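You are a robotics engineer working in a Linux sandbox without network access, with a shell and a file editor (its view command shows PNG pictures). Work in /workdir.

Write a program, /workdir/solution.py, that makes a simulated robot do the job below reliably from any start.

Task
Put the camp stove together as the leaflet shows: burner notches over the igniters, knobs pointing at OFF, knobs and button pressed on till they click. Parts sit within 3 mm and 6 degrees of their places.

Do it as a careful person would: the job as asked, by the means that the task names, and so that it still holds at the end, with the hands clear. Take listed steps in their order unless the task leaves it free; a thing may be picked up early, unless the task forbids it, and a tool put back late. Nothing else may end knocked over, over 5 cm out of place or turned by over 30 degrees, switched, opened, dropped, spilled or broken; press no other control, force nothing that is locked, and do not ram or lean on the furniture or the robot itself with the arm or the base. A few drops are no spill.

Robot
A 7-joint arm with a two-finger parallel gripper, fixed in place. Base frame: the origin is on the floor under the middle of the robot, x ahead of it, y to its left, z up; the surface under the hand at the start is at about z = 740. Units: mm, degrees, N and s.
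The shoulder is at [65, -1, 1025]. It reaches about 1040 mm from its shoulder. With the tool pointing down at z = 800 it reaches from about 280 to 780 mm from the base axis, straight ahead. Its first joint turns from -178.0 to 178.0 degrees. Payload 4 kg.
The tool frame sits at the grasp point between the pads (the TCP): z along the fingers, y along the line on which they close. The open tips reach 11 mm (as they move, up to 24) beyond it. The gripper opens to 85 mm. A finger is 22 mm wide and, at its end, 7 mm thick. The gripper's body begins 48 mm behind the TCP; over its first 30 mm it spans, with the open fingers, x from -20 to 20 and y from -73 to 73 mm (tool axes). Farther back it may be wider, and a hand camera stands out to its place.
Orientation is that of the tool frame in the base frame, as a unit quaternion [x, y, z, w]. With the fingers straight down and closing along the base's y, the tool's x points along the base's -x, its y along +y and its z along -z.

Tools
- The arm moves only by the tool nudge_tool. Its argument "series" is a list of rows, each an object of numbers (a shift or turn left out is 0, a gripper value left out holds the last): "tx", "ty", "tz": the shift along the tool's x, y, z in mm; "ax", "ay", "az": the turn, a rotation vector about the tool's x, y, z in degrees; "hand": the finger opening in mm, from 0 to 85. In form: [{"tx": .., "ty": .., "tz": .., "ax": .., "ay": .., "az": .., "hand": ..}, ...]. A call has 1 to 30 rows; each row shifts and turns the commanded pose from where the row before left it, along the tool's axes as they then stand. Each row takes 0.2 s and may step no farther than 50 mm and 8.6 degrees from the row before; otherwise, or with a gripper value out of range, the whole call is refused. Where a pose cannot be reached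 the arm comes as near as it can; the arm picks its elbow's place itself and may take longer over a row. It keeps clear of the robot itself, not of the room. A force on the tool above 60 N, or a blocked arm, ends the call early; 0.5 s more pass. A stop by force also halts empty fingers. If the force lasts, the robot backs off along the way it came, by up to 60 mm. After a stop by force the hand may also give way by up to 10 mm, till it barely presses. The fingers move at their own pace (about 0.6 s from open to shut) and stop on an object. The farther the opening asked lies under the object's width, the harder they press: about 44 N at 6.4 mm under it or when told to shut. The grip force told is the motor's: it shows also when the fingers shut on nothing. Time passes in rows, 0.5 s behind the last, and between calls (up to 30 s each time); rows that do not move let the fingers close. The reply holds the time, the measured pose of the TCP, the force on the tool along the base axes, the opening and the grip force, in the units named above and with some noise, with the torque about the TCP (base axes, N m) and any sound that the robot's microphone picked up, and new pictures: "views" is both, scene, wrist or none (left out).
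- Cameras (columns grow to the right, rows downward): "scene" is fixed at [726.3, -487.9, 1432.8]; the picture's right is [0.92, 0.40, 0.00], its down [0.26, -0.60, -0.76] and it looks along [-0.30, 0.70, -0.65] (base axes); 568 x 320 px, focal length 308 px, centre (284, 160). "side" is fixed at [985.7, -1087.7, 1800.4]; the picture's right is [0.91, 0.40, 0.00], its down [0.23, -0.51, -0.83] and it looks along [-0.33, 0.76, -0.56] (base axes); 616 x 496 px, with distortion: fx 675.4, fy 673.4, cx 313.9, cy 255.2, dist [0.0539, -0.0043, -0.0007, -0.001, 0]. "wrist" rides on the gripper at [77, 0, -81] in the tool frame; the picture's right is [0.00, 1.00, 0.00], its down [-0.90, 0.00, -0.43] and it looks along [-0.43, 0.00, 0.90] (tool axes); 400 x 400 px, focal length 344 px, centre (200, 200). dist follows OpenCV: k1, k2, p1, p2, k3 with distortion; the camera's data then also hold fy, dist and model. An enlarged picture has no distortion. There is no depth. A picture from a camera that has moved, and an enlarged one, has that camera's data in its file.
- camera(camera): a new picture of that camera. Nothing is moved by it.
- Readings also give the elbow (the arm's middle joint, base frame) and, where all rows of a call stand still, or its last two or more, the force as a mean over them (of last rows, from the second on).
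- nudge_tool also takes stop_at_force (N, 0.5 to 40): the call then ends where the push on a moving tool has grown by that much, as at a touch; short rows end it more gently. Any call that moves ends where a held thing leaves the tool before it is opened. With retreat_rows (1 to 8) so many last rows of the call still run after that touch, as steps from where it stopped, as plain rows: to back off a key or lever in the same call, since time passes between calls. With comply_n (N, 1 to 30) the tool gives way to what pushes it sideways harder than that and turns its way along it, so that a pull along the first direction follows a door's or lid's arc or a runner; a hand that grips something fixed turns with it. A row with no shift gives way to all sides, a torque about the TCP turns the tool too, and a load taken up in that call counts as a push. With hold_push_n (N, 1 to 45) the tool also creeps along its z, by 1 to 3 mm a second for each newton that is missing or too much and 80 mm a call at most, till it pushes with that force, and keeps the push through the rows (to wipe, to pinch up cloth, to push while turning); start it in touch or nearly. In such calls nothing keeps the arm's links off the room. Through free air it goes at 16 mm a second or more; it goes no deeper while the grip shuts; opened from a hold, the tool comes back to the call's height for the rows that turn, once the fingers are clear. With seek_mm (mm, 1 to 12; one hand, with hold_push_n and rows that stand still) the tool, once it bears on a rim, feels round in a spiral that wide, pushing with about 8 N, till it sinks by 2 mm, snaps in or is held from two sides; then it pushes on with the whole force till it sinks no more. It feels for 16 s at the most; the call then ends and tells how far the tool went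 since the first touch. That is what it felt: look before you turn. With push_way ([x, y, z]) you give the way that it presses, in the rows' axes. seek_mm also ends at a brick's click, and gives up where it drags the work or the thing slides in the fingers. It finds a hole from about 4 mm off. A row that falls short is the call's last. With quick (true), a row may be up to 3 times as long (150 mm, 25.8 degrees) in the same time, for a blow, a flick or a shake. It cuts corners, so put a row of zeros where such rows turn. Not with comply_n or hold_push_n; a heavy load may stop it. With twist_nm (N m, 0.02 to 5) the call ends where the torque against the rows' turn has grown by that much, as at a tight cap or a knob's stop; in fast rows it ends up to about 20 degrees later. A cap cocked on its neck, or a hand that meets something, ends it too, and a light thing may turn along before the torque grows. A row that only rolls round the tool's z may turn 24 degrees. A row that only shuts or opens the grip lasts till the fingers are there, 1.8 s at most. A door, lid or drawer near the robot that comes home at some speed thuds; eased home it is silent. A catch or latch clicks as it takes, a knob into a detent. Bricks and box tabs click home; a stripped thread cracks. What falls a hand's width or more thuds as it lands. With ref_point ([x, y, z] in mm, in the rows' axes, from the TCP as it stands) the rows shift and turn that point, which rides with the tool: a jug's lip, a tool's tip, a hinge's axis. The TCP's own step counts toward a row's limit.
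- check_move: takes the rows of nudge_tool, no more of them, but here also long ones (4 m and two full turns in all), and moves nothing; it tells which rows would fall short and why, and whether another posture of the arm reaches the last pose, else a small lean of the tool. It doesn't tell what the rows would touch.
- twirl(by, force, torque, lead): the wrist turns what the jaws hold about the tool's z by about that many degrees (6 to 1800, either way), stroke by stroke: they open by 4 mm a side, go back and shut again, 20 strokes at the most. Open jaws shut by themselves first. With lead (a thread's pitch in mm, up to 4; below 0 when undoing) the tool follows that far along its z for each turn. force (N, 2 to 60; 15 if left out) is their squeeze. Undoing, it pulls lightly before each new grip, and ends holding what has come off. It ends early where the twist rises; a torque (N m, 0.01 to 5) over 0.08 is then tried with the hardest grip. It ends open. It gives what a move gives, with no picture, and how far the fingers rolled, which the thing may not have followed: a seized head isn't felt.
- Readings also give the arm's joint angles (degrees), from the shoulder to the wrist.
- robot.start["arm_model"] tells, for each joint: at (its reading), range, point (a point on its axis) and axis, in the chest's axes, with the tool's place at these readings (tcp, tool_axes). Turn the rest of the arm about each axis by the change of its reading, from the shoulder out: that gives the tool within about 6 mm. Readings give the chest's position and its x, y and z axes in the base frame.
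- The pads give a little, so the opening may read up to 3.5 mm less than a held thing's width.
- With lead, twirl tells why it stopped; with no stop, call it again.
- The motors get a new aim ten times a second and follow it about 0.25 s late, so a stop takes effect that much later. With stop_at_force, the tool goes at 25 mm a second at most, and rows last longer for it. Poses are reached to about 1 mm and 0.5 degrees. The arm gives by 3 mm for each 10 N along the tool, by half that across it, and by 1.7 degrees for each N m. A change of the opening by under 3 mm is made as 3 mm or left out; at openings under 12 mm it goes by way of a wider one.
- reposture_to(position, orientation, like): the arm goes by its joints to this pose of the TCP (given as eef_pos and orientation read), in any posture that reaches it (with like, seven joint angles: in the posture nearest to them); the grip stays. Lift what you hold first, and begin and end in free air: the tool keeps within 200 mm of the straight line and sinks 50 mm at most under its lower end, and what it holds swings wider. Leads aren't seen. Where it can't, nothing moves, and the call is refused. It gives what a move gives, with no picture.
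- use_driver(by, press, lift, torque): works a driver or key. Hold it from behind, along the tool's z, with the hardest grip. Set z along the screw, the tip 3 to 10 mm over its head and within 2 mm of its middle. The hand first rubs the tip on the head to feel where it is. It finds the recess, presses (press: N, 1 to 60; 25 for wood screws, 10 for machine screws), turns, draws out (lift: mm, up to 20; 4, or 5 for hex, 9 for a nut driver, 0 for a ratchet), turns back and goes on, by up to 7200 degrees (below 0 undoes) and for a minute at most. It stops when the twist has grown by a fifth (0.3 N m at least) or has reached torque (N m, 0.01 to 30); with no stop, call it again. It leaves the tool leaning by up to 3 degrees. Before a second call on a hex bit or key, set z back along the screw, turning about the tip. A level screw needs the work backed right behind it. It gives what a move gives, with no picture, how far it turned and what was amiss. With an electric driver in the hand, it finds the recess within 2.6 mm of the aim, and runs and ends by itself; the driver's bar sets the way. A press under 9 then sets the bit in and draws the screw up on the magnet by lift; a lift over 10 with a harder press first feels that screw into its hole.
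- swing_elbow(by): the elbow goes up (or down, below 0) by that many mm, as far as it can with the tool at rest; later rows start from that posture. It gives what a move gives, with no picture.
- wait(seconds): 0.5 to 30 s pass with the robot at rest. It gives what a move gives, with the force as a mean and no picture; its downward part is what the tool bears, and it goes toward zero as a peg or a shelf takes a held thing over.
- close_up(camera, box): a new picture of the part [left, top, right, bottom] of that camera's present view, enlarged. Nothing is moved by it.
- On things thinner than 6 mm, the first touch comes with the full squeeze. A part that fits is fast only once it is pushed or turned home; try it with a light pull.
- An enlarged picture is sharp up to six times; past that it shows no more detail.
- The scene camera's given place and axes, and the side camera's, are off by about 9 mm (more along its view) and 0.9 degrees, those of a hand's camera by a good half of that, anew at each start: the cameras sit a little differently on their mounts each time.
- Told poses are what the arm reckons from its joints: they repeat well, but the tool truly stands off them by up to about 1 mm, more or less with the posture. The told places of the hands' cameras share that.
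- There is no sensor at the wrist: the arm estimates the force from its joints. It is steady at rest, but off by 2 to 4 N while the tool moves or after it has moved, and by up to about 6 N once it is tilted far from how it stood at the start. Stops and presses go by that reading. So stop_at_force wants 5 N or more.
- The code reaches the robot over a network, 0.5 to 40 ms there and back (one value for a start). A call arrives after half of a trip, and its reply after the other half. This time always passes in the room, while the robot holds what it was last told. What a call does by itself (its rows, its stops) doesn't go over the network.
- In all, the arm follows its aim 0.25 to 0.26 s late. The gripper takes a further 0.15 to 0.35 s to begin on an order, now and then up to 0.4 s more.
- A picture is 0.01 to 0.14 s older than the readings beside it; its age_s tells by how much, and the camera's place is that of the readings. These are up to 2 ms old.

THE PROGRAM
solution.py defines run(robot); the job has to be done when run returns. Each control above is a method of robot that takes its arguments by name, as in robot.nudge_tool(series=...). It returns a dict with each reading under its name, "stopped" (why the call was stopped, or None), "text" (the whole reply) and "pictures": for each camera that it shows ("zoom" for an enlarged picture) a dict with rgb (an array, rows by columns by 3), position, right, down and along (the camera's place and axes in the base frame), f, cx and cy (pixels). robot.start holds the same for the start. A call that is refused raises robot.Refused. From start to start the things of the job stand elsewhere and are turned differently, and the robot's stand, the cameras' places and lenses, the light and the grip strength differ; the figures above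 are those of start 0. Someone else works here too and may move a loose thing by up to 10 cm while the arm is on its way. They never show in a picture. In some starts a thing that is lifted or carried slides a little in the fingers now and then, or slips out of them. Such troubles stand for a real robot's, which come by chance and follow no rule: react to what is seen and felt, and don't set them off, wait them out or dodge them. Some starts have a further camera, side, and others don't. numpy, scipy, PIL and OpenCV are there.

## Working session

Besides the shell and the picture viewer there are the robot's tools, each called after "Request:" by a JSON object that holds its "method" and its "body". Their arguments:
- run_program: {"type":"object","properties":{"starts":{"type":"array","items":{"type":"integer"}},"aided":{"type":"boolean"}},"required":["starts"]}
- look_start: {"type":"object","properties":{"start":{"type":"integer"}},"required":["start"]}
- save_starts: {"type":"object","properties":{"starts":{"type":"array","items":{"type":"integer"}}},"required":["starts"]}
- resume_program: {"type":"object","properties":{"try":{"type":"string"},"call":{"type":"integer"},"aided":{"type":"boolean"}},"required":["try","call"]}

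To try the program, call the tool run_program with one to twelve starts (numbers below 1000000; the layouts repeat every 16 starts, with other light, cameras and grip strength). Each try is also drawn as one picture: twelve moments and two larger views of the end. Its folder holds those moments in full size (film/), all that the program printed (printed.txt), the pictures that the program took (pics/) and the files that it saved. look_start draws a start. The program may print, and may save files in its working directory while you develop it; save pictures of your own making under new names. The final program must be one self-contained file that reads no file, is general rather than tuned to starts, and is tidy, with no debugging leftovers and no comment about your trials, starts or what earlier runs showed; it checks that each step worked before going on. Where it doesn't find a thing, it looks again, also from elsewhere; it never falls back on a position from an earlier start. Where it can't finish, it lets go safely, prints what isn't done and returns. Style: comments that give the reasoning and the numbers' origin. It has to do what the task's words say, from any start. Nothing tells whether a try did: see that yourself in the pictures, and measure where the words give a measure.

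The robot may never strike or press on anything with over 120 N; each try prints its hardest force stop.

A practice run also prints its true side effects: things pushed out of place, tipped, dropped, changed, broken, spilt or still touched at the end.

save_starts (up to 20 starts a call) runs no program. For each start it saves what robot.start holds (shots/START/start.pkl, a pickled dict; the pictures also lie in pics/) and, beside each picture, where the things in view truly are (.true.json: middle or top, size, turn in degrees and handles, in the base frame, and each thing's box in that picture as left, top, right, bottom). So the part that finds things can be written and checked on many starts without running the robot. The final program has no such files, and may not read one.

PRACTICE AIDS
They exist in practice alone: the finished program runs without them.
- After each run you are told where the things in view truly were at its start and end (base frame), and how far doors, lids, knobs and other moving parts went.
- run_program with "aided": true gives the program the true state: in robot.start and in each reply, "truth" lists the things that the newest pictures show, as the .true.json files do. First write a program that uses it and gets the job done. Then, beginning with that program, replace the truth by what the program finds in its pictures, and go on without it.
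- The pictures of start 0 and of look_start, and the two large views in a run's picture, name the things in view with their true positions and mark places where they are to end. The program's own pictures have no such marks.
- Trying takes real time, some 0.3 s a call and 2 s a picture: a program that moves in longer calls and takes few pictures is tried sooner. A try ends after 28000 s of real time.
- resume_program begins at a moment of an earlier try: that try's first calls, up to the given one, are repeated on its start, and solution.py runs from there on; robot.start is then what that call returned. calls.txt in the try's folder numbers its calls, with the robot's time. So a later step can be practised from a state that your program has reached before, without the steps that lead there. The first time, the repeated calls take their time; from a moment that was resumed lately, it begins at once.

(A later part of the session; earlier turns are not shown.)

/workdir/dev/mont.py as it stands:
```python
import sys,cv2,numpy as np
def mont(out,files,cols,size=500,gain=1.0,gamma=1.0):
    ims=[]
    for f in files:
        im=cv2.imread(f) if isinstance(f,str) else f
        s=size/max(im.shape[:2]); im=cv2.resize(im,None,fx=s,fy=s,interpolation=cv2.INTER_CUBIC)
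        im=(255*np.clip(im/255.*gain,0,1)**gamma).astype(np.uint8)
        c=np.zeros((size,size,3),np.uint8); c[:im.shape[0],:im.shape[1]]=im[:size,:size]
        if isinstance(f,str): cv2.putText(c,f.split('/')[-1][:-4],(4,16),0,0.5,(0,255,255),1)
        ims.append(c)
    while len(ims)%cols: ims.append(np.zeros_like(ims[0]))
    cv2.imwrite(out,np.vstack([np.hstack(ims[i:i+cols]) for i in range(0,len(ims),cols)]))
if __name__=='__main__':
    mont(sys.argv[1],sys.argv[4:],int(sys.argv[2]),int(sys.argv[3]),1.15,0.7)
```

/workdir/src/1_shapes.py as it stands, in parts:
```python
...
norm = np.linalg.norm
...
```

Request:
{"method": "run_program", "body": {"starts": [6,7,8,9,10,11,12,13,14,15]}}

```text
start 6: the program ran to its end; ended at 88 s after 54 calls; force stops 0; side effects: cs bowl large is still touched; picture: runs/013_start6/film.png
truly, at the start (base frame, mm): camp stove middle [537.0, 358.0, 782.0], turned -45.0 degrees; large drip bowl middle [63.0, 484.0, 753.0], turned -136.0 degrees; large burner head middle [306.0, 278.0, 750.0], turned 107.0 degrees; large flame cap middle [166.0, 588.0, 746.0], turned 54.0 degrees; pan support middle [295.0, 681.0, 761.0], turned 42.0 degrees; small drip bowl middle [621.0, -16.0, 753.0], turned 141.0 degrees; small burner head middle [451.0, 176.0, 750.0], turned 156.0 degrees; small flame cap middle [499.0, 121.0, 746.0], turned -159.0 degrees; pan support middle [903.0, 61.0, 761.0], turned -47.0 degrees; stove knob middle [254.0, 439.0, 754.0], turned 132.0 degrees; stove knob middle [759.0, 102.0, 754.0], turned 115.0 degrees; igniter button middle [774.0, 11.0, 749.0], turned -152.0 degrees
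truly, at the end (base frame, mm): camp stove middle [537.0, 358.0, 782.0], turned -45.0 degrees; large drip bowl middle [467.0, 411.0, 839.0], turned -137.0 degrees; large burner head middle [306.0, 278.0, 750.0], turned 107.0 degrees; large flame cap middle [166.0, 588.0, 746.0], turned 54.0 degrees; pan support middle [295.0, 681.0, 761.0], turned 42.0 degrees; small drip bowl middle [621.0, -16.0, 753.0], turned 141.0 degrees; small burner head middle [451.0, 176.0, 750.0], turned 156.0 degrees; small flame cap middle [499.0, 121.0, 746.0], turned -159.0 degrees; pan support middle [903.0, 61.0, 761.0], turned -47.0 degrees; stove knob middle [254.0, 439.0, 754.0], turned 132.0 degrees; stove knob middle [759.0, 102.0, 754.0], turned 115.0 degrees; igniter button middle [774.0, 11.0, 749.0], turned -152.0 degrees; stove leaflet middle [592.0, 742.0, 873.0], turned -35.0 degrees; press leaflet middle [920.0, 369.0, 873.0], turned 135.0 degrees
large drip bowl it could not be made out in the fingers
large drip bowl it could not be made out in the fingers
large drip bowl it could not be made out in the fingers
large drip bowl it could not be made out in the fingers
large drip bowl it could not be made out in the fingers
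large drip bowl it could not be made out in the fingers
NOT DONE it could not be made out in the fingers

start 7: the program ran to its end; ended at 442 s after 307 calls; force stops 0; side effects: none; picture: runs/013_start7/film.png
truly, at the start (base frame, mm): camp stove middle [490.0, 491.0, 782.0], turned -46.0 degrees; large drip bowl middle [76.0, 679.0, 753.0], turned -41.0 degrees; large burner head middle [152.0, 499.0, 750.0], turned 156.0 degrees; large flame cap middle [260.0, 375.0, 746.0], turned 24.0 degrees; pan support middle [275.0, 761.0, 761.0], turned -54.0 degrees; small drip bowl middle [580.0, 58.0, 753.0], turned -25.0 degrees; small burner head middle [494.0, 140.0, 750.0], turned 85.0 degrees; small flame cap middle [391.0, 283.0, 746.0], turned -100.0 degrees; pan support middle [791.0, 260.0, 761.0], turned -54.0 degrees; stove knob middle [209.0, 602.0, 754.0], turned 117.0 degrees; stove knob middle [604.0, 193.0, 754.0], turned -111.0 degrees; igniter button middle [834.0, 98.0, 749.0], turned 37.0 degrees
truly, at the end (base frame, mm): camp stove middle [490.0, 491.0, 782.0], turned -46.0 degrees; large drip bowl middle [437.0, 582.0, 807.0], turned -42.0 degrees; large burner head middle [437.0, 583.0, 820.0], turned -45.0 degrees; large flame cap middle [437.0, 584.0, 830.0], turned 83.0 degrees; pan support middle [438.0, 583.0, 831.0], turned -46.0 degrees; small drip bowl middle [580.0, 435.0, 807.0], turned -26.0 degrees; small burner head middle [581.0, 436.0, 820.0], turned -46.0 degrees; small flame cap middle [581.0, 435.0, 830.0], turned -102.0 degrees; pan support middle [580.0, 435.0, 831.0], turned -46.0 degrees; stove knob middle [342.0, 491.0, 827.0], turned -46.0 degrees; stove knob middle [485.0,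 343.0, 827.0], turned -46.0 degrees; igniter button middle [413.0, 417.0, 822.0], turned 35.0 degrees

start 8: the program ran to its end; ended at 458 s after 314 calls; force stops 0; side effects: none; picture: runs/013_start8/film.png
truly, at the start (base frame, mm): camp stove middle [529.0, 464.0, 782.0], turned 132.0 degrees; large drip bowl middle [57.0, 682.0, 753.0], turned -148.0 degrees; large burner head middle [211.0, 476.0, 750.0], turned -71.0 degrees; large flame cap middle [273.0, 580.0, 746.0], turned -49.0 degrees; pan support middle [289.0, 787.0, 761.0], turned 43.0 degrees; small drip bowl middle [757.0, -4.0, 753.0], turned -132.0 degrees; small burner head middle [343.0, 321.0, 750.0], turned 179.0 degrees; small flame cap middle [427.0, 252.0, 746.0], turned 29.0 degrees; pan support middle [877.0, 213.0, 761.0], turned 51.0 degrees; stove knob middle [200.0, 628.0, 754.0], turned 2.0 degrees; stove knob middle [662.0, 184.0, 754.0], turned 58.0 degrees; igniter button middle [684.0, 61.0, 749.0], turned 118.0 degrees
truly, at the end (base frame, mm): camp stove middle [529.0, 464.0, 782.0], turned 132.0 degrees; large drip bowl middle [579.0, 369.0, 807.0], turned -151.0 degrees; large burner head middle [579.0, 369.0, 820.0], turned 132.0 degrees; large flame cap middle [579.0, 370.0, 830.0], turned -51.0 degrees; pan support middle [441.0, 522.0, 831.0], turned 42.0 degrees; small drip bowl middle [441.0, 522.0, 807.0], turned -134.0 degrees; small burner head middle [440.0, 522.0, 820.0], turned 130.0 degrees; small flame cap middle [440.0, 523.0, 830.0], turned 26.0 degrees; pan support middle [579.0, 370.0, 831.0], turned 43.0 degrees; stove knob middle [539.0, 612.0, 827.0], turned 131.0 degrees; stove knob middle [677.0, 460.0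, 827.0], turned 132.0 degrees; igniter button middle [608.0, 536.0, 822.0], turned 115.0 degrees; press leaflet middle [920.0, 510.0, 873.0], turned 135.0 degrees; stove leaflet middle [553.0, 884.0, 873.0], turned -38.0 degrees

start 9: the program ran to its end; ended at 463 s after 321 calls; force stops 0; side effects: none; picture: runs/013_start9/film.png
truly, at the start (base frame, mm): camp stove middle [565.0, 425.0, 782.0], turned -43.0 degrees; large drip bowl middle [46.0, 622.0, 753.0], turned 133.0 degrees; large burner head middle [233.0, 498.0, 750.0], turned 1.0 degrees; large flame cap middle [306.0, 567.0, 746.0], turned -74.0 degrees; pan support middle [386.0, 731.0, 761.0], turned -58.0 degrees; small drip bowl middle [728.0, 11.0, 753.0], turned -47.0 degrees; small burner head middle [364.0, 339.0, 750.0], turned -45.0 degrees; small flame cap middle [891.0, 33.0, 746.0], turned -94.0 degrees; pan support middle [913.0, 219.0, 761.0], turned 140.0 degrees; stove knob middle [176.0, 645.0, 754.0], turned -30.0 degrees; stove knob middle [686.0, 183.0, 754.0], turned 45.0 degrees; igniter button middle [686.0, 101.0, 749.0], turned -62.0 degrees
truly, at the end (base frame, mm): camp stove middle [565.0, 425.0, 782.0], turned -43.0 degrees; large drip bowl middle [509.0, 516.0, 807.0], turned 134.0 degrees; large burner head middle [509.0, 516.0, 820.0], turned -44.0 degrees; large flame cap middle [510.0, 516.0, 830.0], turned -73.0 degrees; pan support middle [509.0, 515.0, 831.0], turned -43.0 degrees; small drip bowl middle [659.0, 373.0, 807.0], turned -46.0 degrees; small burner head middle [658.0, 375.0, 820.0], turned -43.0 degrees; small flame cap middle [658.0, 374.0, 830.0], turned -93.0 degrees; pan support middle [658.0, 374.0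, 831.0], turned 137.0 degrees; stove knob middle [417.0, 419.0, 827.0], turned -44.0 degrees; stove knob middle [567.0, 277.0, 827.0], turned -43.0 degrees; igniter button middle [492.0, 348.0, 822.0], turned -59.0 degrees
large burner head it was no longer where it had been seen

start 10: the program ran to its end; ended at 425 s after 308 calls; force stops 0; side effects: none; picture: runs/013_start10/film.png
truly, at the start (base frame, mm): camp stove middle [547.0, 345.0, 782.0], turned -43.0 degrees; large drip bowl middle [40.0, 511.0, 753.0], turned 5.0 degrees; large burner head middle [138.0, 344.0, 750.0], turned 93.0 degrees; large flame cap middle [214.0, 440.0, 746.0], turned -15.0 degrees; pan support middle [293.0, 676.0, 761.0], turned -57.0 degrees; small drip bowl middle [675.0, -106.0, 753.0], turned -32.0 degrees; small burner head middle [549.0, 7.0, 750.0], turned -115.0 degrees; small flame cap middle [460.0, 141.0, 746.0], turned 35.0 degrees; pan support middle [826.0, 125.0, 761.0], turned -40.0 degrees; stove knob middle [204.0, 554.0, 754.0], turned -16.0 degrees; stove knob middle [711.0, 41.0, 754.0], turned -104.0 degrees; igniter button middle [851.0, -80.0, 749.0], turned 83.0 degrees
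truly, at the end (base frame, mm): camp stove middle [547.0, 345.0, 782.0], turned -43.0 degrees; large drip bowl middle [489.0, 435.0, 807.0], turned 4.0 degrees; large burner head middle [491.0, 435.0, 820.0], turned -43.0 degrees; large flame cap middle [491.0, 435.0, 830.0], turned -14.0 degrees; pan support middle [490.0, 435.0, 831.0], turned -43.0 degrees; small drip bowl middle [641.0, 295.0, 807.0], turned -31.0 degrees; small burner head middle [641.0, 295.0, 820.0], turned -43.0 degrees; small flame cap middle [641.0, 295.0, 830.0], turned 37.0 degrees; pan support middle [641.0, 295.0, 831.0], turned -43.0 degrees; stove knob middle [400.0, 338.0, 827.0], turned -43.0 degrees; stove knob middle [550.0, 197.0, 827.0], turned -43.0 degrees; igniter button middle [475.0, 267.0, 822.0], turned 55.0 degrees

start 11: the program ran to its end; ended at 473 s after 335 calls; force stops 0; side effects: none; picture: runs/013_start11/film.png
truly, at the start (base frame, mm): camp stove middle [471.0, 556.0, 782.0], turned -43.0 degrees; large drip bowl middle [-28.0, 724.0, 753.0], turned 8.0 degrees; large burner head middle [238.0, 490.0, 750.0], turned 68.0 degrees; large flame cap middle [145.0, 578.0, 746.0], turned -64.0 degrees; pan support middle [245.0, 856.0, 761.0], turned 62.0 degrees; small drip bowl middle [608.0, 81.0, 753.0], turned -46.0 degrees; small burner head middle [284.0, 363.0, 750.0], turned -44.0 degrees; small flame cap middle [435.0, 248.0, 746.0], turned 58.0 degrees; pan support middle [752.0, 294.0, 761.0], turned -30.0 degrees; stove knob middle [207.0, 677.0, 754.0], turned 15.0 degrees; stove knob middle [495.0, 218.0, 754.0], turned -146.0 degrees; igniter button middle [736.0, 107.0, 749.0], turned -112.0 degrees
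truly, at the end (base frame, mm): camp stove middle [471.0, 556.0, 782.0], turned -43.0 degrees; large drip bowl middle [414.0, 646.0, 807.0], turned -6.0 degrees; large burner head middle [414.0, 646.0, 820.0], turned -43.0 degrees; large flame cap middle [414.0, 646.0, 830.0], turned -63.0 degrees; pan support middle [415.0, 646.0, 831.0], turned 47.0 degrees; small drip bowl middle [565.0, 505.0, 807.0], turned -44.0 degrees; small burner head middle [564.0, 505.0, 820.0], turned -43.0 degrees; small flame cap middle [564.0, 505.0, 830.0], turned 0.0 degrees; pan support middle [565.0, 505.0, 831.0], turned -44.0 degrees; stove knob middle [323.0, 549.0, 827.0], turned -44.0 degrees; stove knob middle [473.0, 408.0, 827.0], turned -45.0 degrees; igniter button middle [398.0, 479.0, 822.0], turned -110.0 degrees
small burner head it was no longer where it had been seen
small burner head a move was stopped: stopped in row 5: the held thing left the tool; the commanded pose is now the measured one

start 12: the program ran to its end; ended at 487 s after 340 calls; force stops 0; side effects: none; picture: runs/013_start12/film.png
truly, at the start (base frame, mm): camp stove middle [444.0, 487.0, 782.0], turned -44.0 degrees; large drip bowl middle [-25.0, 706.0, 753.0], turned -108.0 degrees; large burner head middle [156.0, 580.0, 750.0], turned -38.0 degrees; large flame cap middle [299.0, 311.0, 746.0], turned 85.0 degrees; pan support middle [229.0, 794.0, 761.0], turned 150.0 degrees; small drip bowl middle [582.0, 102.0, 753.0], turned 134.0 degrees; small burner head middle [446.0, 183.0, 750.0], turned -101.0 degrees; small flame cap middle [543.0, 214.0, 746.0], turned 112.0 degrees; pan support middle [744.0, 289.0, 761.0], turned 143.0 degrees; stove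 knob middle [87.0, 632.0, 754.0], turned -12.0 degrees; stove knob middle [684.0, 145.0, 754.0], turned 147.0 degrees; igniter button middle [726.0, 113.0, 749.0], turned -59.0 degrees
truly, at the end (base frame, mm): camp stove middle [444.0, 487.0, 782.0], turned -44.0 degrees; large drip bowl middle [388.0, 577.0, 807.0], turned -107.0 degrees; large burner head middle [389.0, 578.0, 820.0], turned -44.0 degrees; large flame cap middle [388.0, 578.0, 830.0], turned 40.0 degrees; pan support middle [389.0, 578.0, 831.0], turned 137.0 degrees; small drip bowl middle [538.0, 435.0, 807.0], turned 131.0 degrees; small burner head middle [538.0, 436.0, 820.0], turned -44.0 degrees; small flame cap middle [539.0, 436.0, 830.0], turned 112.0 degrees; pan support middle [538.0, 435.0, 831.0], turned 136.0 degrees; stove knob middle [296.0, 482.0, 827.0], turned -43.0 degrees; stove knob middle [445.0, 339.0, 827.0], turned -44.0 degrees; igniter button middle [371.0, 410.0, 822.0], turned -60.0 degrees
small drip bowl a move was stopped: stopped in row 5: the held thing left the tool; the commanded pose is now the measured one
small drip bowl a move was stopped: stopped in row 7: the held thing left the tool; the commanded pose is now the measured one

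start 13: the program ran to its end; ended at 461 s after 313 calls; force stops 0; side effects: none; picture: runs/013_start13/film.png
truly, at the start (base frame, mm): camp stove middle [459.0, 529.0, 782.0], turned -45.0 degrees; large drip bowl middle [-13.0, 713.0, 753.0], turned -154.0 degrees; large burner head middle [151.0, 530.0, 750.0], turned -152.0 degrees; large flame cap middle [293.0, 420.0, 746.0], turned 45.0 degrees; pan support middle [272.0, 817.0, 761.0], turned -57.0 degrees; small drip bowl middle [686.0, 47.0, 753.0], turned -76.0 degrees; small burner head middle [574.0, 288.0, 750.0], turned -121.0 degrees; small flame cap middle [398.0, 271.0, 746.0], turned 115.0 degrees; pan support middle [747.0, 346.0, 761.0], turned -35.0 degrees; stove knob middle [171.0, 698.0, 754.0], turned 3.0 degrees; stove knob middle [641.0, 243.0, 754.0], turned 6.0 degrees; igniter button middle [853.0, 153.0, 749.0], turned -105.0 degrees
truly, at the end (base frame, mm): camp stove middle [459.0, 529.0, 782.0], turned -45.0 degrees; large drip bowl middle [405.0, 622.0, 807.0], turned -154.0 degrees; large burner head middle [404.0, 621.0, 820.0], turned -45.0 degrees; large flame cap middle [405.0, 622.0, 830.0], turned 59.0 degrees; pan support middle [405.0, 621.0, 831.0], turned -45.0 degrees; small drip bowl middle [551.0, 475.0, 807.0], turned -75.0 degrees; small burner head middle [551.0, 475.0, 820.0], turned -45.0 degrees; small flame cap middle [550.0, 475.0, 830.0], turned 99.0 degrees; pan support middle [551.0, 475.0, 831.0], turned -45.0 degrees; stove knob middle [310.0, 527.0, 827.0], turned -45.0 degrees; stove knob middle [456.0, 381.0, 827.0], turned -45.0 degrees; igniter button middle [383.0, 454.0, 822.0], turned -106.0 degrees

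start 14: the program ran to its end; ended at 443 s after 314 calls; force stops 0; side effects: none; picture: runs/013_start14/film.png
truly, at the start (base frame, mm): camp stove middle [422.0, 410.0, 782.0], turned -39.0 degrees; large drip bowl middle [-45.0, 635.0, 753.0], turned -97.0 degrees; large burner head middle [106.0, 510.0, 750.0], turned -75.0 degrees; large flame cap middle [149.0, 361.0, 746.0], turned -93.0 degrees; pan support middle [216.0, 743.0, 761.0], turned -65.0 degrees; small drip bowl middle [555.0, -36.0, 753.0], turned 130.0 degrees; small burner head middle [379.0, 163.0, 750.0], turned -54.0 degrees; small flame cap middle [280.0, 244.0, 746.0], turned -75.0 degrees; pan support middle [750.0, 213.0, 761.0], turned 23.0 degrees; stove knob middle [167.0, 568.0, 754.0], turned 31.0 degrees; stove knob middle [608.0, 112.0, 754.0], turned -105.0 degrees; igniter button middle [717.0, -55.0, 749.0], turned -1.0 degrees
truly, at the end (base frame, mm): camp stove middle [422.0, 410.0, 782.0], turned -39.0 degrees; large drip bowl middle [358.0, 497.0, 807.0], turned -92.0 degrees; large burner head middle [359.0, 497.0, 820.0], turned -39.0 degrees; large flame cap middle [359.0, 496.0, 830.0], turned -87.0 degrees; pan support middle [359.0, 496.0, 831.0], turned -39.0 degrees; small drip bowl middle [519.0, 366.0, 807.0], turned 134.0 degrees; small burner head middle [518.0, 366.0, 820.0], turned -39.0 degrees; small flame cap middle [519.0, 367.0, 830.0], turned -70.0 degrees; pan support middle [519.0, 366.0, 831.0], turned 51.0 degrees; stove knob middle [274.0, 393.0, 827.0], turned -39.0 degrees; stove knob middle [434.0, 263.0, 827.0], turned -39.0 degrees; igniter button middle [354.0, 328.0, 822.0], turned 5.0 degrees

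start 15: the program ran to its end; ended at 270 s after 163 calls; force stops 0; side effects: none; picture: runs/013_start15/film.png
truly, at the start (base frame, mm): camp stove middle [592.0, 446.0, 782.0], turned -49.0 degrees; large drip bowl middle [125.0, 664.0, 753.0], turned -138.0 degrees; large burner head middle [399.0, 316.0, 750.0], turned 145.0 degrees; large flame cap middle [270.0, 442.0, 746.0], turned -55.0 degrees; pan support middle [350.0, 748.0, 761.0], turned 143.0 degrees; small drip bowl middle [716.0, -12.0, 753.0], turned -10.0 degrees; small burner head middle [449.0, 250.0, 750.0], turned -18.0 degrees; small flame cap middle [676.0, 137.0, 746.0], turned -20.0 degrees; pan support middle [907.0, 162.0, 761.0], turned 45.0 degrees; stove knob middle [302.0, 575.0, 754.0], turned -146.0 degrees; stove knob middle [740.0, 183.0, 754.0], turned -93.0 degrees; igniter button middle [813.0, 91.0, 749.0], turned -65.0 degrees
truly, at the end (base frame, mm): camp stove middle [592.0, 446.0, 782.0], turned -49.0 degrees; large drip bowl middle [529.0, 525.0, 824.0], turned -147.0 degrees; large burner head middle [399.0, 316.0, 750.0], turned 145.0 degrees; large flame cap middle [270.0, 442.0, 746.0], turned -55.0 degrees; pan support middle [350.0, 748.0, 761.0], turned 143.0 degrees; small drip bowl middle [716.0, -12.0, 753.0], turned -10.0 degrees; small burner head middle [449.0, 250.0, 750.0], turned -18.0 degrees; small flame cap middle [676.0, 137.0, 746.0], turned -20.0 degrees; pan support middle [907.0, 162.0, 761.0], turned 45.0 degrees; stove knob middle [302.0, 575.0, 754.0], turned -146.0 degrees; stove knob middle [740.0, 183.0, 754.0], turned -93.0 degrees; igniter button middle [813.0, 91.0, 749.0], turned -65.0 degrees
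large drip bowl it sits 1.9 mm aside, 8.0 mm high and 0.0 degrees turned
large drip bowl it sits 1.2 mm aside, 4.1 mm high and 0.0 degrees turned
large drip bowl the fingers stood at 0.0 mm, not at its width
large drip bowl the fingers stood at 0.0 mm, not at its width
large drip bowl a move was stopped: stopped in row 3: the held thing left the tool; the commanded pose is now the measured one
large drip bowl it was not found
NOT DONE it was not found
```

```bash
cd /workdir; cut -c1-230 runs/013_start6/log.txt | head -30; echo; cut -c1-230 runs/013_start15/log.txt
```

```text
      fit 1 fit_stove q=0.83 n=1174 (0.83) spread=[0.12 0.13 0.29 0.09 0.08 0.05]
      fit 2 fit_stove q=0.76 n=962 (0.76) spread=[0.12 0.15 0.18 0.07 0.07 0.05]
      fit 3 fit_stove q=0.84 n=840 (0.84) spread=[0.09 0.11 0.16 0.08 0.07 0.04]
      fit 4 fit_stove q=0.76 n=934 (0.76) spread=[0.14 0.15 0.19 0.08 0.06 0.05]
  prepare t=50.9 stove [531.15 351.16 739.98] [ -0.02  -0.   -44.93] mount [-1.36 -5.13  1.85] [0.06 0.29 0.31] parts 11
      nudge t=58.0 {} pos=[74.9, 452.4, 964.7] F=[-1.9, -1.9, 2.5] w=85.1 gf=0.1 stopped=None [] 
      fit 5 inspect q=0.58 n=700 (0.58) spread=[0.04 0.04 0.01 0.01 0.01 5.  ]
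  inspect t=58.0 True [ 63.47 483.4  740.  ] [ 0.    0.   -0.04]
  locate t=58.0 ===== large drip bowl [ 63.47 483.4  740.  ] [ 0.    0.   -0.04]
      fit 6 inspect q=0.66 n=338 (0.66) spread=[0.03 0.04 0.01 0.01 0.01 5.  ]
  inspect t=65.5 True [ 62.89 483.36 740.01] [-0.    0.   -0.07]
      nudge t=68.1 {'stop_at_force': 8.0} pos=[120.6, 450.1, 783.5] F=[0.4, -1.3, 0.6] w=16.3 gf=0.1 stopped=None [] 
      nudge t=69.6 {} pos=[120.3, 449.9, 783.6] F=[0.6, -1.2, 1.5] w=3.3 gf=22.6 stopped=None [] 
  take t=69.6 tilt 0 miss [-0.2   0.4   0.13] [-0.1  -0.05 -0.17] q=[81.0, 40.0, -1.9, 104.0, 2.2, 36.2, -24.1]
      fit 7 measure_held q=0.30 n=182 (0.24 0.22 0.27 0.26 0.30 0.24 0.20 0.18 0.24 0.22 0.27 0.23 0.28 0.24 0.28 0.22) spread=[2.27 0.06 0.28 0.19 0.18 1.96]
  !! measure_held t=74.7: it could not be made out in the fingers
  !! bring t=74.7: it could not be made out in the fingers
      fit 8 measure_held q=0.27 n=191 (0.19 0.15 0.24 0.21 0.22 0.18 0.18 0.22 0.19 0.15 0.27 0.23 0.24 0.25 0.27 0.23) spread=[2.27 0.06 0.39 0.33 0.25 1.96]
  !! measure_held t=77.8: it could not be made out in the fingers
  !! bring t=77.8: it could not be made out in the fingers
      fit 9 measure_held q=0.29 n=192 (0.22 0.19 0.27 0.21 0.24 0.23 0.18 0.20 0.22 0.19 0.27 0.25 0.23 0.23 0.29 0.26) spread=[2.27 0.07 0.35 0.3  0.24 1.96]
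  !! measure_held t=80.1: it could not be made out in the fingers
  !! bring t=80.1: it could not be made out in the fingers
      fit 10 measure_held q=0.29 n=193 (0.20 0.19 0.25 0.21 0.24 0.24 0.20 0.20 0.20 0.19 0.29 0.24 0.26 0.21 0.25 0.24) spread=[2.27 0.07 0.4  0.29 0.23 1.96]
  !! measure_held t=82.3: it could not be made out in the fingers
  !! bring t=82.3: it could not be made out in the fingers
      fit 11 measure_held q=0.30 n=194 (0.22 0.20 0.24 0.23 0.25 0.21 0.20 0.19 0.22 0.20 0.30 0.26 0.27 0.25 0.23 0.22) spread=[2.27 0.07 0.4  0.31 0.25 1.96]
  !! measure_held t=84.5: it could not be made out in the fingers
  !! bring t=84.5: it could not be made out in the fingers
      fit 12 measure_held q=0.29 n=189 (0.22 0.20 0.28 0.21 0.26 0.21 0.21 0.18 0.22 0.20 0.25 0.24 0.27 0.29 0.24 0.24) spread=[2.27 0.07 0.36 0.3  0.22 1.96]

      fit 1 fit_stove q=0.83 n=1185 (0.83) spread=[0.13 0.14 0.32 0.09 0.09 0.05]
      fit 2 fit_stove q=0.75 n=976 (0.75) spread=[0.12 0.14 0.18 0.08 0.07 0.05]
      fit 3 fit_stove q=0.81 n=859 (0.81) spread=[0.1  0.11 0.18 0.08 0.08 0.04]
      fit 4 fit_stove q=0.64 n=1018 (0.64) spread=[0.13 0.14 0.19 0.08 0.06 0.05]
  prepare t=44.0 stove [584.86 441.39 739.99] [ -0.02   0.   -48.97] mount [ 2.86  5.83 -0.07] [0.12 0.6  0.21] parts 11
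      fit 5 inspect q=0.61 n=700 (0.61) spread=[0.04 0.04 0.01 0.01 0.01 5.  ]
  inspect t=50.3 True [124.8  664.13 740.  ] [ 0.    0.   -0.05]
  locate t=50.3 ===== large drip bowl [124.8  664.13 740.  ] [ 0.    0.   -0.05]
      fit 6 inspect q=0.64 n=276 (0.64) spread=[0.05 0.03 0.01 0.01 0.01 5.  ]
  inspect t=59.9 True [124.52 664.39 740.01] [ 0.    0.   -0.06]
      nudge t=62.5 {'stop_at_force': 8.0} pos=[78.4, 617.7, 783.5] F=[-0.9, 1.3, -0.6] w=16.4 gf=0.1 stopped=None [] 
      nudge t=64.0 {} pos=[78.5, 617.6, 783.7] F=[-0.9, 1.3, -0.3] w=3.1 gf=22.4 stopped=None [] 
  take t=64.0 tilt 0 miss [ 0.62 -0.43  0.03] [-0.19 -0.17 -0.14] q=[101.8, 58.6, 30.4, 66.0, -29.3, 62.6, -115.2]
      fit 7 measure_held q=0.83 n=142 (0.82 0.83 0.78 0.52 0.82 0.74 0.81 0.77) spread=[2.26 0.05 0.27 0.13 0.15 1.97]
  measure_held t=69.2 change [1.13 1.7  2.68] [-3.87  1.3   0.37] F=[-1.7, 0.6, -0.7] w=3.6
      fit 8 fit_stove q=0.75 n=131 (0.75) spread=[0.13 0.09 0.26 0.06 0.08 0.04]
  bring t=69.2 stove change [ 1.   -0.88  1.18] [-0.06 -0.21 -0.14] q=[62.2, 59.2, 32.5, 43.0, -28.1, 82.8, -89.3]
      fit 9 measure_held q=0.81 n=144 (0.79 0.79 0.80 0.80 0.81 0.76 0.78 0.78) spread=[2.25 0.05 0.3  0.16 0.19 1.96]
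  measure_held t=71.7 change [0.02 0.14 0.45] [-0.16  0.18  0.25] F=[-1.5, 1.0, -2.7] w=3.6
      nudge t=73.6 {'stop_at_force': 8.0} pos=[494.2, 496.5, 867.5] F=[-2.2, 0.4, -2.6] w=3.6 gf=23.0 stopped=None [] 
      nudge t=77.7 {'stop_at_force': 8.0} pos=[494.8, 496.2, 837.0] F=[-3.0, -0.8, 0.2] w=3.1 gf=23.0 stopped=stopped in row 17: the force on the tool changed by as much as was asked; the commanded pose now lies on the r [('stoppe
      fit 10 measure_held q=0.83 n=140 (0.82 0.69 0.83 0.72 0.83 0.73 0.82 0.70) spread=[2.25 0.06 0.32 0.15 0.17 1.96]
  measure_held t=77.7 change [-0.23 -1.42 -3.21] [ 2.92 -0.31 -0.07] F=[-3.0, -0.8, 0.2] w=3.1
  !! seat t=77.7: it sits 1.9 mm aside, 8.0 mm high and 0.0 degrees turned
      fit 11 measure_held q=0.81 n=142 (0.81 0.80 0.81 0.80 0.81 0.80 0.80 0.79) spread=[2.26 0.05 0.28 0.13 0.16 1.97]
  measure_held t=81.8 change [0.44 1.23 2.83] [-2.62  0.63  0.15] F=[-2.0, 0.0, -2.3] w=3.6
      fit 12 fit_stove q=0.80 n=133 (0.80) spread=[0.12 0.08 0.24 0.06 0.08 0.04]
  bring t=81.8 stove change [ 0.21  0.05 -0.21] [-0.02 -0.13  0.03] q=[61.9, 58.3, 31.1, 44.9, -27.3, 81.0, -88.6]
      fit 13 measure_held q=0.79 n=142 (0.79 0.79 0.79 0.79 0.76 0.74 0.78 0.77) spread=[2.26 0.05 0.3  0.14 0.19 1.96]
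  measure_held t=84.3 change [0.17 0.11 0.15] [-0.21  0.22  0.04] F=[-0.7, 1.5, -2.2] w=3.6
      nudge t=85.4 {'stop_at_force': 8.0} pos=[493.5, 497.2, 866.7] F=[0.0, 1.6, -2.1] w=3.6 gf=22.8 stopped=None [] 
      nudge t=89.8 {'stop_at_force': 8.0} pos=[494.9, 496.7, 836.8] F=[-2.3, 0.6, 0.0] w=3.6 gf=23.4 stopped=stopped in row 17: the force on the tool changed by as much as was asked; the commanded pose now lies on the r [('stopped
      fit 14 measure_held q=0.80 n=143 (0.79 0.80 0.80 0.78 0.77 0.78 0.79 0.64) spread=[2.25 0.05 0.29 0.14 0.19 1.96]
  measure_held t=89.8 change [ 0.33 -0.25 -1.17] [0.75 0.37 0.06] F=[-2.3, 0.6, 0.0] w=3.6
  seat t=89.8 part in goal [1.06 0.14 1.75] [ 0.13 -0.65 -0.24]
      nudge t=91.5 {} pos=[494.9, 496.7, 836.8] F=[-1.6, 0.6, 0.1] w=10.7 gf=0.0 stopped=None [] 
  release t=93.0 
      fit 15 fit_stove q=0.83 n=686 (0.83) spread=[0.09 0.11 0.18 0.08 0.07 0.04]
      fit 16 verify q=0.90 n=526 (0.90) spread=[0.08 0.08 0.12 0.54 0.53 5.  ]
  !! verify t=96.9: it sits 1.2 mm aside, 4.1 mm high and 0.0 degrees turned
      nudge t=98.8 {} pos=[512.2, 537.0, 1020.1] F=[-2.3, -0.4, 0.7] w=85.3 gf=0.0 stopped=None [] 
      fit 17 inspect q=0.91 n=526 (0.91) spread=[0.03 0.03 0.01 0.01 0.01 5.  ]
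  inspect t=98.8 True [544.17 541.86 795.08] [-1.46 -1.81 -3.95]
  locate t=98.8 ===== large drip bowl [544.17 541.86 795.08] [-1.46 -1.81 -3.95]
      fit 18 inspect q=0.61 n=161 (0.61) spread=[0.03 0.04 0.01 0.01 0.01 5.  ]
  inspect t=105.2 True [545.49 541.21 795.09] [-1.46 -1.81 -3.95]
      nudge t=107.8 {'stop_at_force': 8.0} pos=[571.4, 482.8, 842.2] F=[-1.0, 1.1, -1.0] w=16.0 gf=0.1 stopped=None [] 
      nudge t=109.5 {} pos=[571.7, 483.2, 845.0] F=[-1.5, 0.1, 1.2] w=0.0 gf=20.7 stopped=None [] 
  !! take t=109.5: the fingers stood at 0.0 mm, not at its width
      nudge t=111.8 {} pos=[571.3, 481.8, 842.9] F=[-2.0, -0.1, -0.9] w=10.7 gf=0.0 stopped=None [] 
  release t=113.3 
      fit 19 inspect q=0.94 n=526 (0.94) spread=[0.03 0.03 0.01 0.01 0.01 5.  ]
  inspect t=115.6 True [544.19 542.07 795.08] [-1.46 -1.81 -3.93]
  locate t=115.6 ===== large drip bowl [544.19 542.07 795.08] [-1.46 -1.81 -3.93]
      fit 20 inspect q=0.63 n=160 (0.63) spread=[0.03 0.04 0.01 0.01 0.01 5.  ]
  inspect t=121.9 True [545.28 541.77 795.06] [-1.46 -1.81 -3.93]
      nudge t=124.5 {'stop_at_force': 8.0} pos=[572.1, 482.6, 843.7] F=[-1.1, -0.3, 2.3] w=16.0 gf=0.1 stopped=None [] 
      nudge t=126.0 {} pos=[572.2, 482.9, 844.9] F=[0.0, 0.7, 4.3] w=0.0 gf=17.3 stopped=None [] 
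  !! take t=126.0: the fingers stood at 0.0 mm, not at its width
      nudge t=128.3 {} pos=[572.1, 481.8, 843.1] F=[-0.9, -0.6, 1.3] w=10.7 gf=0.1 stopped=None [] 
  release t=129.8 
      fit 21 inspect q=0.93 n=526 (0.93) spread=[0.03 0.03 0.01 0.01 0.01 5.  ]
  inspect t=132.4 True [544.66 540.83 795.06] [-1.46 -1.81 -3.91]
  locate t=132.4 ===== large drip bowl [544.66 540.83 795.06] [-1.46 -1.81 -3.91]
      fit 22 inspect q=0.65 n=165 (0.65) spread=[0.03 0.04 0.01 0.01 0.01 5.  ]
  inspect t=138.3 True [545.56 540.09 795.05] [-1.46 -1.81 -3.91]
      nudge t=140.9 {'stop_at_force': 8.0} pos=[571.9, 480.9, 841.8] F=[-1.2, 0.2, 0.7] w=16.8 gf=0.1 stopped=None [] 
      nudge t=142.6 {} pos=[571.1, 482.2, 842.8] F=[-3.5, 2.8, 1.0] w=2.1 gf=21.0 stopped=None [] 
  take t=142.6 tilt 8 miss [ 0.18 -1.09 -0.34] [ 0.35 -0.14 -0.05] q=[51.2, 59.3, 16.9, 48.7, -11.1, 65.6, -13.1]
      nudge t=145.0 {} pos=[533.3, 465.1, 890.2] F=[-0.6, 0.8, 0.2] w=0.0 gf=22.3 stopped=stopped in row 3: the held thing left the tool; the commanded pose is now the measured one [('stopped in row 3', 'the held thing left the to
  !! bring t=145.0: a move was stopped: stopped in row 3: the held thing left the tool; the commanded pose is now the measured one
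      nudge t=147.3 {} pos=[533.5, 465.0, 890.3] F=[-0.5, 0.7, 0.1] w=10.7 gf=0.1 stopped=None [] 
  release t=148.8 
  !! locate t=267.9: it was not found
cpu 63.873724368
```

```bash
cd /workdir; for s in 9 11 12; do echo == $s; grep -n -B6 -A8 "!!" runs/013_start$s/log.txt | cut -c1-200; done; echo; grep -h "measure_held t" runs/01[23]_start*/log.txt | python3 -c "
import sys,re
import numpy as np
for l in sys.stdin:
    v=[np.array(x.split(),float) for x in re.findall(r'\[([-0-9. ]+)\]',l)[:2]]
    if np.linalg.norm(v[0])>3.5 or np.linalg.norm(v[1])>5: print(l.strip())"
```

```text
== 9
53-  verify t=121.1 [ 1.06 -0.54  1.19] [-0.81 -1.09 -0.  ] stove change [ 0.15 -0.2   0.01] [-0.02  0.05 -0.01]
54-      fit 21 inspect q=0.90 n=272 (0.90) spread=[0.02 0.02 0.01 0.01 0.01 0.07]
55-  inspect t=124.1 True [234.   497.55 740.  ] [ 0.   -0.    0.83]
56-  locate t=124.1 ===== large burner head [234.   497.55 740.  ] [ 0.   -0.    0.83]
57-      fit 22 inspect q=0.09 n=357 (0.09) spread=[0.08 0.05 0.01 0.01 0.01 0.22]
58-  inspect t=134.6 False [234.   497.55 740.  ] [ 0.   -0.    0.83]
59:  !! take t=134.6: it was no longer where it had been seen
60-      fit 23 inspect q=0.93 n=272 (0.93) spread=[0.02 0.02 0.01 0.01 0.01 0.07]
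61-  inspect t=141.9 True [285.76 434.95 740.  ] [ 0.   -0.    6.81]
62-  locate t=141.9 ===== large burner head [285.76 434.95 740.  ] [ 0.   -0.    6.81]
63-      fit 24 inspect q=0.77 n=358 (0.77) spread=[0.02 0.02 0.01 0.01 0.01 0.1 ]
64-  inspect t=158.4 True [285.8  434.26 740.01] [ 0.   -0.    7.24]
65-      nudge t=161.4 {'stop_at_force': 8.0} pos=[284.6, 433.8, 763.2] F=[-0.4, 1.2, 2.2] w=72.4 gf=0.1 stopped=None [] 
66-      nudge t=163.4 {} pos=[284.8, 433.3, 762.9] F=[-0.6, 0.6, 2.5] w=57.0 gf=35.6 stopped=None [] 
67-  take t=163.4 tilt -8 miss [ 0.09 -0.04 -0.21] [-0.05  0.12 -0.3 ] q=[63.3, 42.2, -1.5, 105.9, 9.6, 24.8, 149.7]
== 11
78-  verify t=157.5 [0.12 0.89 1.29] [ 1.2  -0.08 -0.01] stove change [ 0.24 -0.57 -0.65] [-0.03 -0.05  0.04]
79-      fit 29 inspect q=0.94 n=213 (0.94) spread=[0.02 0.01 0.01 0.01 0.01 0.08]
80-  inspect t=160.2 True [283.47 361.58 740.  ] [  0.     0.   -44.05]
81-  locate t=160.2 ===== small burner head [283.47 361.58 740.  ] [  0.     0.   -44.05]
82-      fit 30 inspect q=0.04 n=278 (0.04) spread=[0.11 0.07 0.01 0.01 0.01 0.51]
83-  inspect t=167.1 False [283.47 361.58 740.  ] [  0.     0.   -44.05]
84:  !! take t=167.1: it was no longer where it had been seen
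85-      fit 31 inspect q=0.94 n=213 (0.94) spread=[0.01 0.01 0.01 0.01 0.01 0.07]
86-  inspect t=174.6 True [364.87 322.01 740.  ] [  0.     0.   -23.84]
87-  locate t=174.6 ===== small burner head [364.87 322.01 740.  ] [  0.     0.   -23.84]
88-      fit 32 inspect q=0.84 n=279 (0.84) spread=[0.02 0.02 0.01 0.01 0.01 0.09]
89-  inspect t=186.5 True [365.66 322.98 740.01] [  0.     0.   -24.09]
90-      nudge t=189.5 {'stop_at_force': 8.0} pos=[365.7, 321.3, 765.2] F=[-1.9, 1.7, -2.1] w=58.3 gf=0.1 stopped=None [] 
91-      nudge t=191.0 {} pos=[365.7, 321.3, 765.3] F=[-2.3, 2.0, -2.2] w=43.5 gf=40.1 stopped=None [] 
92-  take t=191.0 tilt -8 miss [ 0.03  0.28 -0.26] [0.01 0.26 0.01] q=[55.3, 40.9, 19.9, 112.0, -40.2, 31.3, -84.4]
93-      nudge t=192.5 {} pos=[365.2, 321.4, 852.0] F=[-2.2, 0.6, -3.3] w=0.0 gf=28.4 stopped=stopped in row 5: the held thing left the tool; the commanded pose is now the measured one [('stopped in r
94-        move lift 109 miss [ 2.87  0.47 22.51] [ 0.01 -0.15 -0.07]
95:  !! bring t=192.5: a move was stopped: stopped in row 5: the held thing left the tool; the commanded pose is now the measured one
96-      nudge t=194.9 {} pos=[365.2, 321.5, 852.1] F=[-2.2, 0.6, -3.5] w=52.4 gf=0.0 stopped=None [] 
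97-  release t=196.4 
98-      nudge t=202.3 {} pos=[334.0, 361.0, 964.1] F=[-2.5, 2.0, -1.2] w=85.3 gf=0.0 stopped=None [] 
99-      fit 33 inspect q=0.94 n=213 (0.94) spread=[0.02 0.02 0.01 0.01 0.01 0.08]
100-  inspect t=202.3 True [354.42 335.55 740.  ] [  0.     0.   -16.69]
101-  locate t=202.3 ===== small burner head [354.42 335.55 740.  ] [  0.     0.   -16.69]
102-      fit 34 inspect q=0.86 n=279 (0.86) spread=[0.02 0.02 0.01 0.01 0.01 0.09]
103-  inspect t=208.1 True [354.65 336.58 740.01] [  0.     0.   -16.83]
== 12
34-  inspect t=98.1 True [582.61 100.7  740.01] [-0.    0.   -0.06]
35-      nudge t=100.6 {'stop_at_force': 8.0} pos=[534.1, 129.1, 784.2] F=[-0.7, -2.4, 0.6] w=16.0 gf=0.0 stopped=None [] 
36-      nudge t=102.1 {} pos=[534.0, 129.1, 784.3] F=[-1.5, -2.4, 1.2] w=3.2 gf=39.8 stopped=None [] 
37-  take t=102.1 tilt 0 miss [ 0.24 -0.25 -0.57] [-0.41  0.03 -0.06] q=[-2.4, 46.9, -28.6, 96.1, 30.3, 44.6, 19.5]
38-      nudge t=103.5 {} pos=[534.2, 128.4, 864.9] F=[1.6, -2.8, -1.0] w=0.0 gf=33.4 stopped=stopped in row 5: the held thing left the tool; the commanded pose is now the measured one [('stopped in r
39-        move lift 103 miss [-0.52  0.36 22.9 ] [-0.06  0.1   0.  ]
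40:  !! bring t=103.5: a move was stopped: stopped in row 5: the held thing left the tool; the commanded pose is now the measured one
41-      nudge t=105.7 {} pos=[534.3, 128.6, 865.2] F=[1.4, -2.6, -0.8] w=10.8 gf=0.1 stopped=None [] 
42-  release t=107.2 
43-      nudge t=113.1 {} pos=[549.5, 89.8, 964.4] F=[-1.1, -2.8, 0.1] w=85.1 gf=0.1 stopped=None [] 
44-      fit 15 inspect q=0.52 n=582 (0.52) spread=[0.04 0.04 0.01 0.01 0.01 5.  ]
45-  inspect t=113.1 True [577.21 105.92 740.  ] [-0.   -0.   -0.04]
46-  locate t=113.1 ===== small drip bowl [577.21 105.92 740.  ] [-0.   -0.   -0.04]
47-      fit 16 inspect q=0.46 n=300 (0.46) spread=[0.04 0.04 0.01 0.01 0.01 5.  ]
48-  inspect t=120.1 True [578.04 104.31 740.  ] [-0.    0.   -0.05]
49-      nudge t=122.5 {'stop_at_force': 8.0} pos=[529.4, 132.2, 783.5] F=[-0.8, -2.2, -0.6] w=16.3 gf=0.0 stopped=None [] 
50-      nudge t=124.0 {} pos=[529.4, 132.1, 783.6] F=[-1.0, -2.7, -1.1] w=3.2 gf=39.8 stopped=None [] 
51-  take t=124.0 tilt 0 miss [-0.3   0.04  0.13] [ 0.21 -0.14  0.36] q=[-1.0, 46.4, -26.8, 96.2, 27.8, 44.3, 20.6]
52-      nudge t=125.9 {} pos=[529.1, 133.1, 887.5] F=[0.0, -1.3, -0.8] w=0.0 gf=35.9 stopped=stopped in row 7: the held thing left the tool; the commanded pose is now the measured one [('stopped in r
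53:  !! bring t=125.9: a move was stopped: stopped in row 7: the held thing left the tool; the commanded pose is now the measured one
54-      nudge t=128.1 {} pos=[529.1, 133.1, 887.5] F=[0.0, -1.2, -0.8] w=10.8 gf=0.0 stopped=None [] 
55-  release t=129.6 
56-      fit 17 inspect q=0.55 n=582 (0.55) spread=[0.04 0.04 0.01 0.01 0.01 5.  ]
57-  inspect t=134.9 True [545.94 115.45 740.  ] [-0.   -0.   -0.04]
58-  locate t=134.9 ===== small drip bowl [545.94 115.45 740.  ] [-0.   -0.   -0.04]
59-      fit 18 inspect q=0.46 n=295 (0.46) spread=[0.04 0.04 0.01 0.01 0.01 5.  ]
60-  inspect t=142.4 True [546.68 114.22 740.  ] [-0.    0.   -0.05]
61-      nudge t=144.8 {'stop_at_force': 8.0} pos=[498.3, 143.1, 783.5] F=[0.2, -1.2, 0.3] w=16.7 gf=0.0 stopped=None [] 

measure_held t=190.8 change [-5.26 -0.74  4.43] [0.78 5.33 4.83] F=[-0.6, 1.0, 0.2] w=43.5
measure_held t=455.9 change [-1.92 -0.05 -7.22] [ 0.06 -0.12 -0.06] F=[-5.2, -5.7, 19.4] w=19.6
measure_held t=388.6 change [-0.23  0.03 -5.2 ] [-0.24  1.44  0.36] F=[1.8, 1.2, -3.0] w=36.9
measure_held t=70.6 change [0.36 2.33 4.61] [-4.6  -0.05 -0.9 ] F=[-1.6, 1.5, -0.2] w=4.3
measure_held t=69.3 change [0.24 1.89 5.21] [-3.93 -0.4  -0.8 ] F=[-0.4, -1.4, -1.6] w=2.8
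measure_held t=272.0 change [-3.65  0.64  3.44] [ 0.21 -5.25  0.14] F=[0.9, -0.1, -1.5] w=6.0
measure_held t=67.5 change [0.65 0.88 3.35] [-3.43  0.13 -0.34] F=[-1.1, -0.9, -0.9] w=3.9
measure_held t=431.7 change [-1.3  -0.05 -6.63] [ 0.13 -0.26 -0.04] F=[-5.0, -5.7, 26.8] w=19.6
measure_held t=77.7 change [-0.23 -1.42 -3.21] [ 2.92 -0.31 -0.07] F=[-3.0, -0.8, 0.2] w=3.1Traceback (most recent call last):
  File "<string>", line 6, in <module>
    if np.linalg.norm(v[0])>3.5 or np.linalg.norm(v[1])>5: print(l.strip())
                      ~^^^
IndexError: list index out of range
```

```bash
cd /workdir; a=runs/013_start6; b=runs/013_start15; ls $b/pics | tail -30 | tr '\n' ' '; python3 dev/mont.py /tmp/m.png 4 420 $a/fit_006*.jpg $a/fit_007*.jpg $a/fit_012*.jpg $b/fit_007*.jpg $b/fit_010*.jpg $b/fit_014*.jpg $b/fit_015*.jpg $b/fit_016*.jpg $b/fit_018*.jpg $b/fit_022*.jpg
```

```text
159_wrist.json 159_wrist.png 162_wrist.json 162_wrist.png 164_wrist.json 164_wrist.png 166_wrist.json 166_wrist.png 169_wrist.json 169_wrist.png 171_wrist.json 171_wrist.png 173_wrist.json 173_wrist.png 175_wrist.json 175_wrist.png 178_wrist.json 178_wrist.png 180_wrist.json 180_wrist.png 182_wrist.json 182_wrist.png 185_wrist.json 185_wrist.png 188_wrist.json 188_wrist.png 190_wrist.json 190_wrist.png 193_wrist.json 193_wrist.png 
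```

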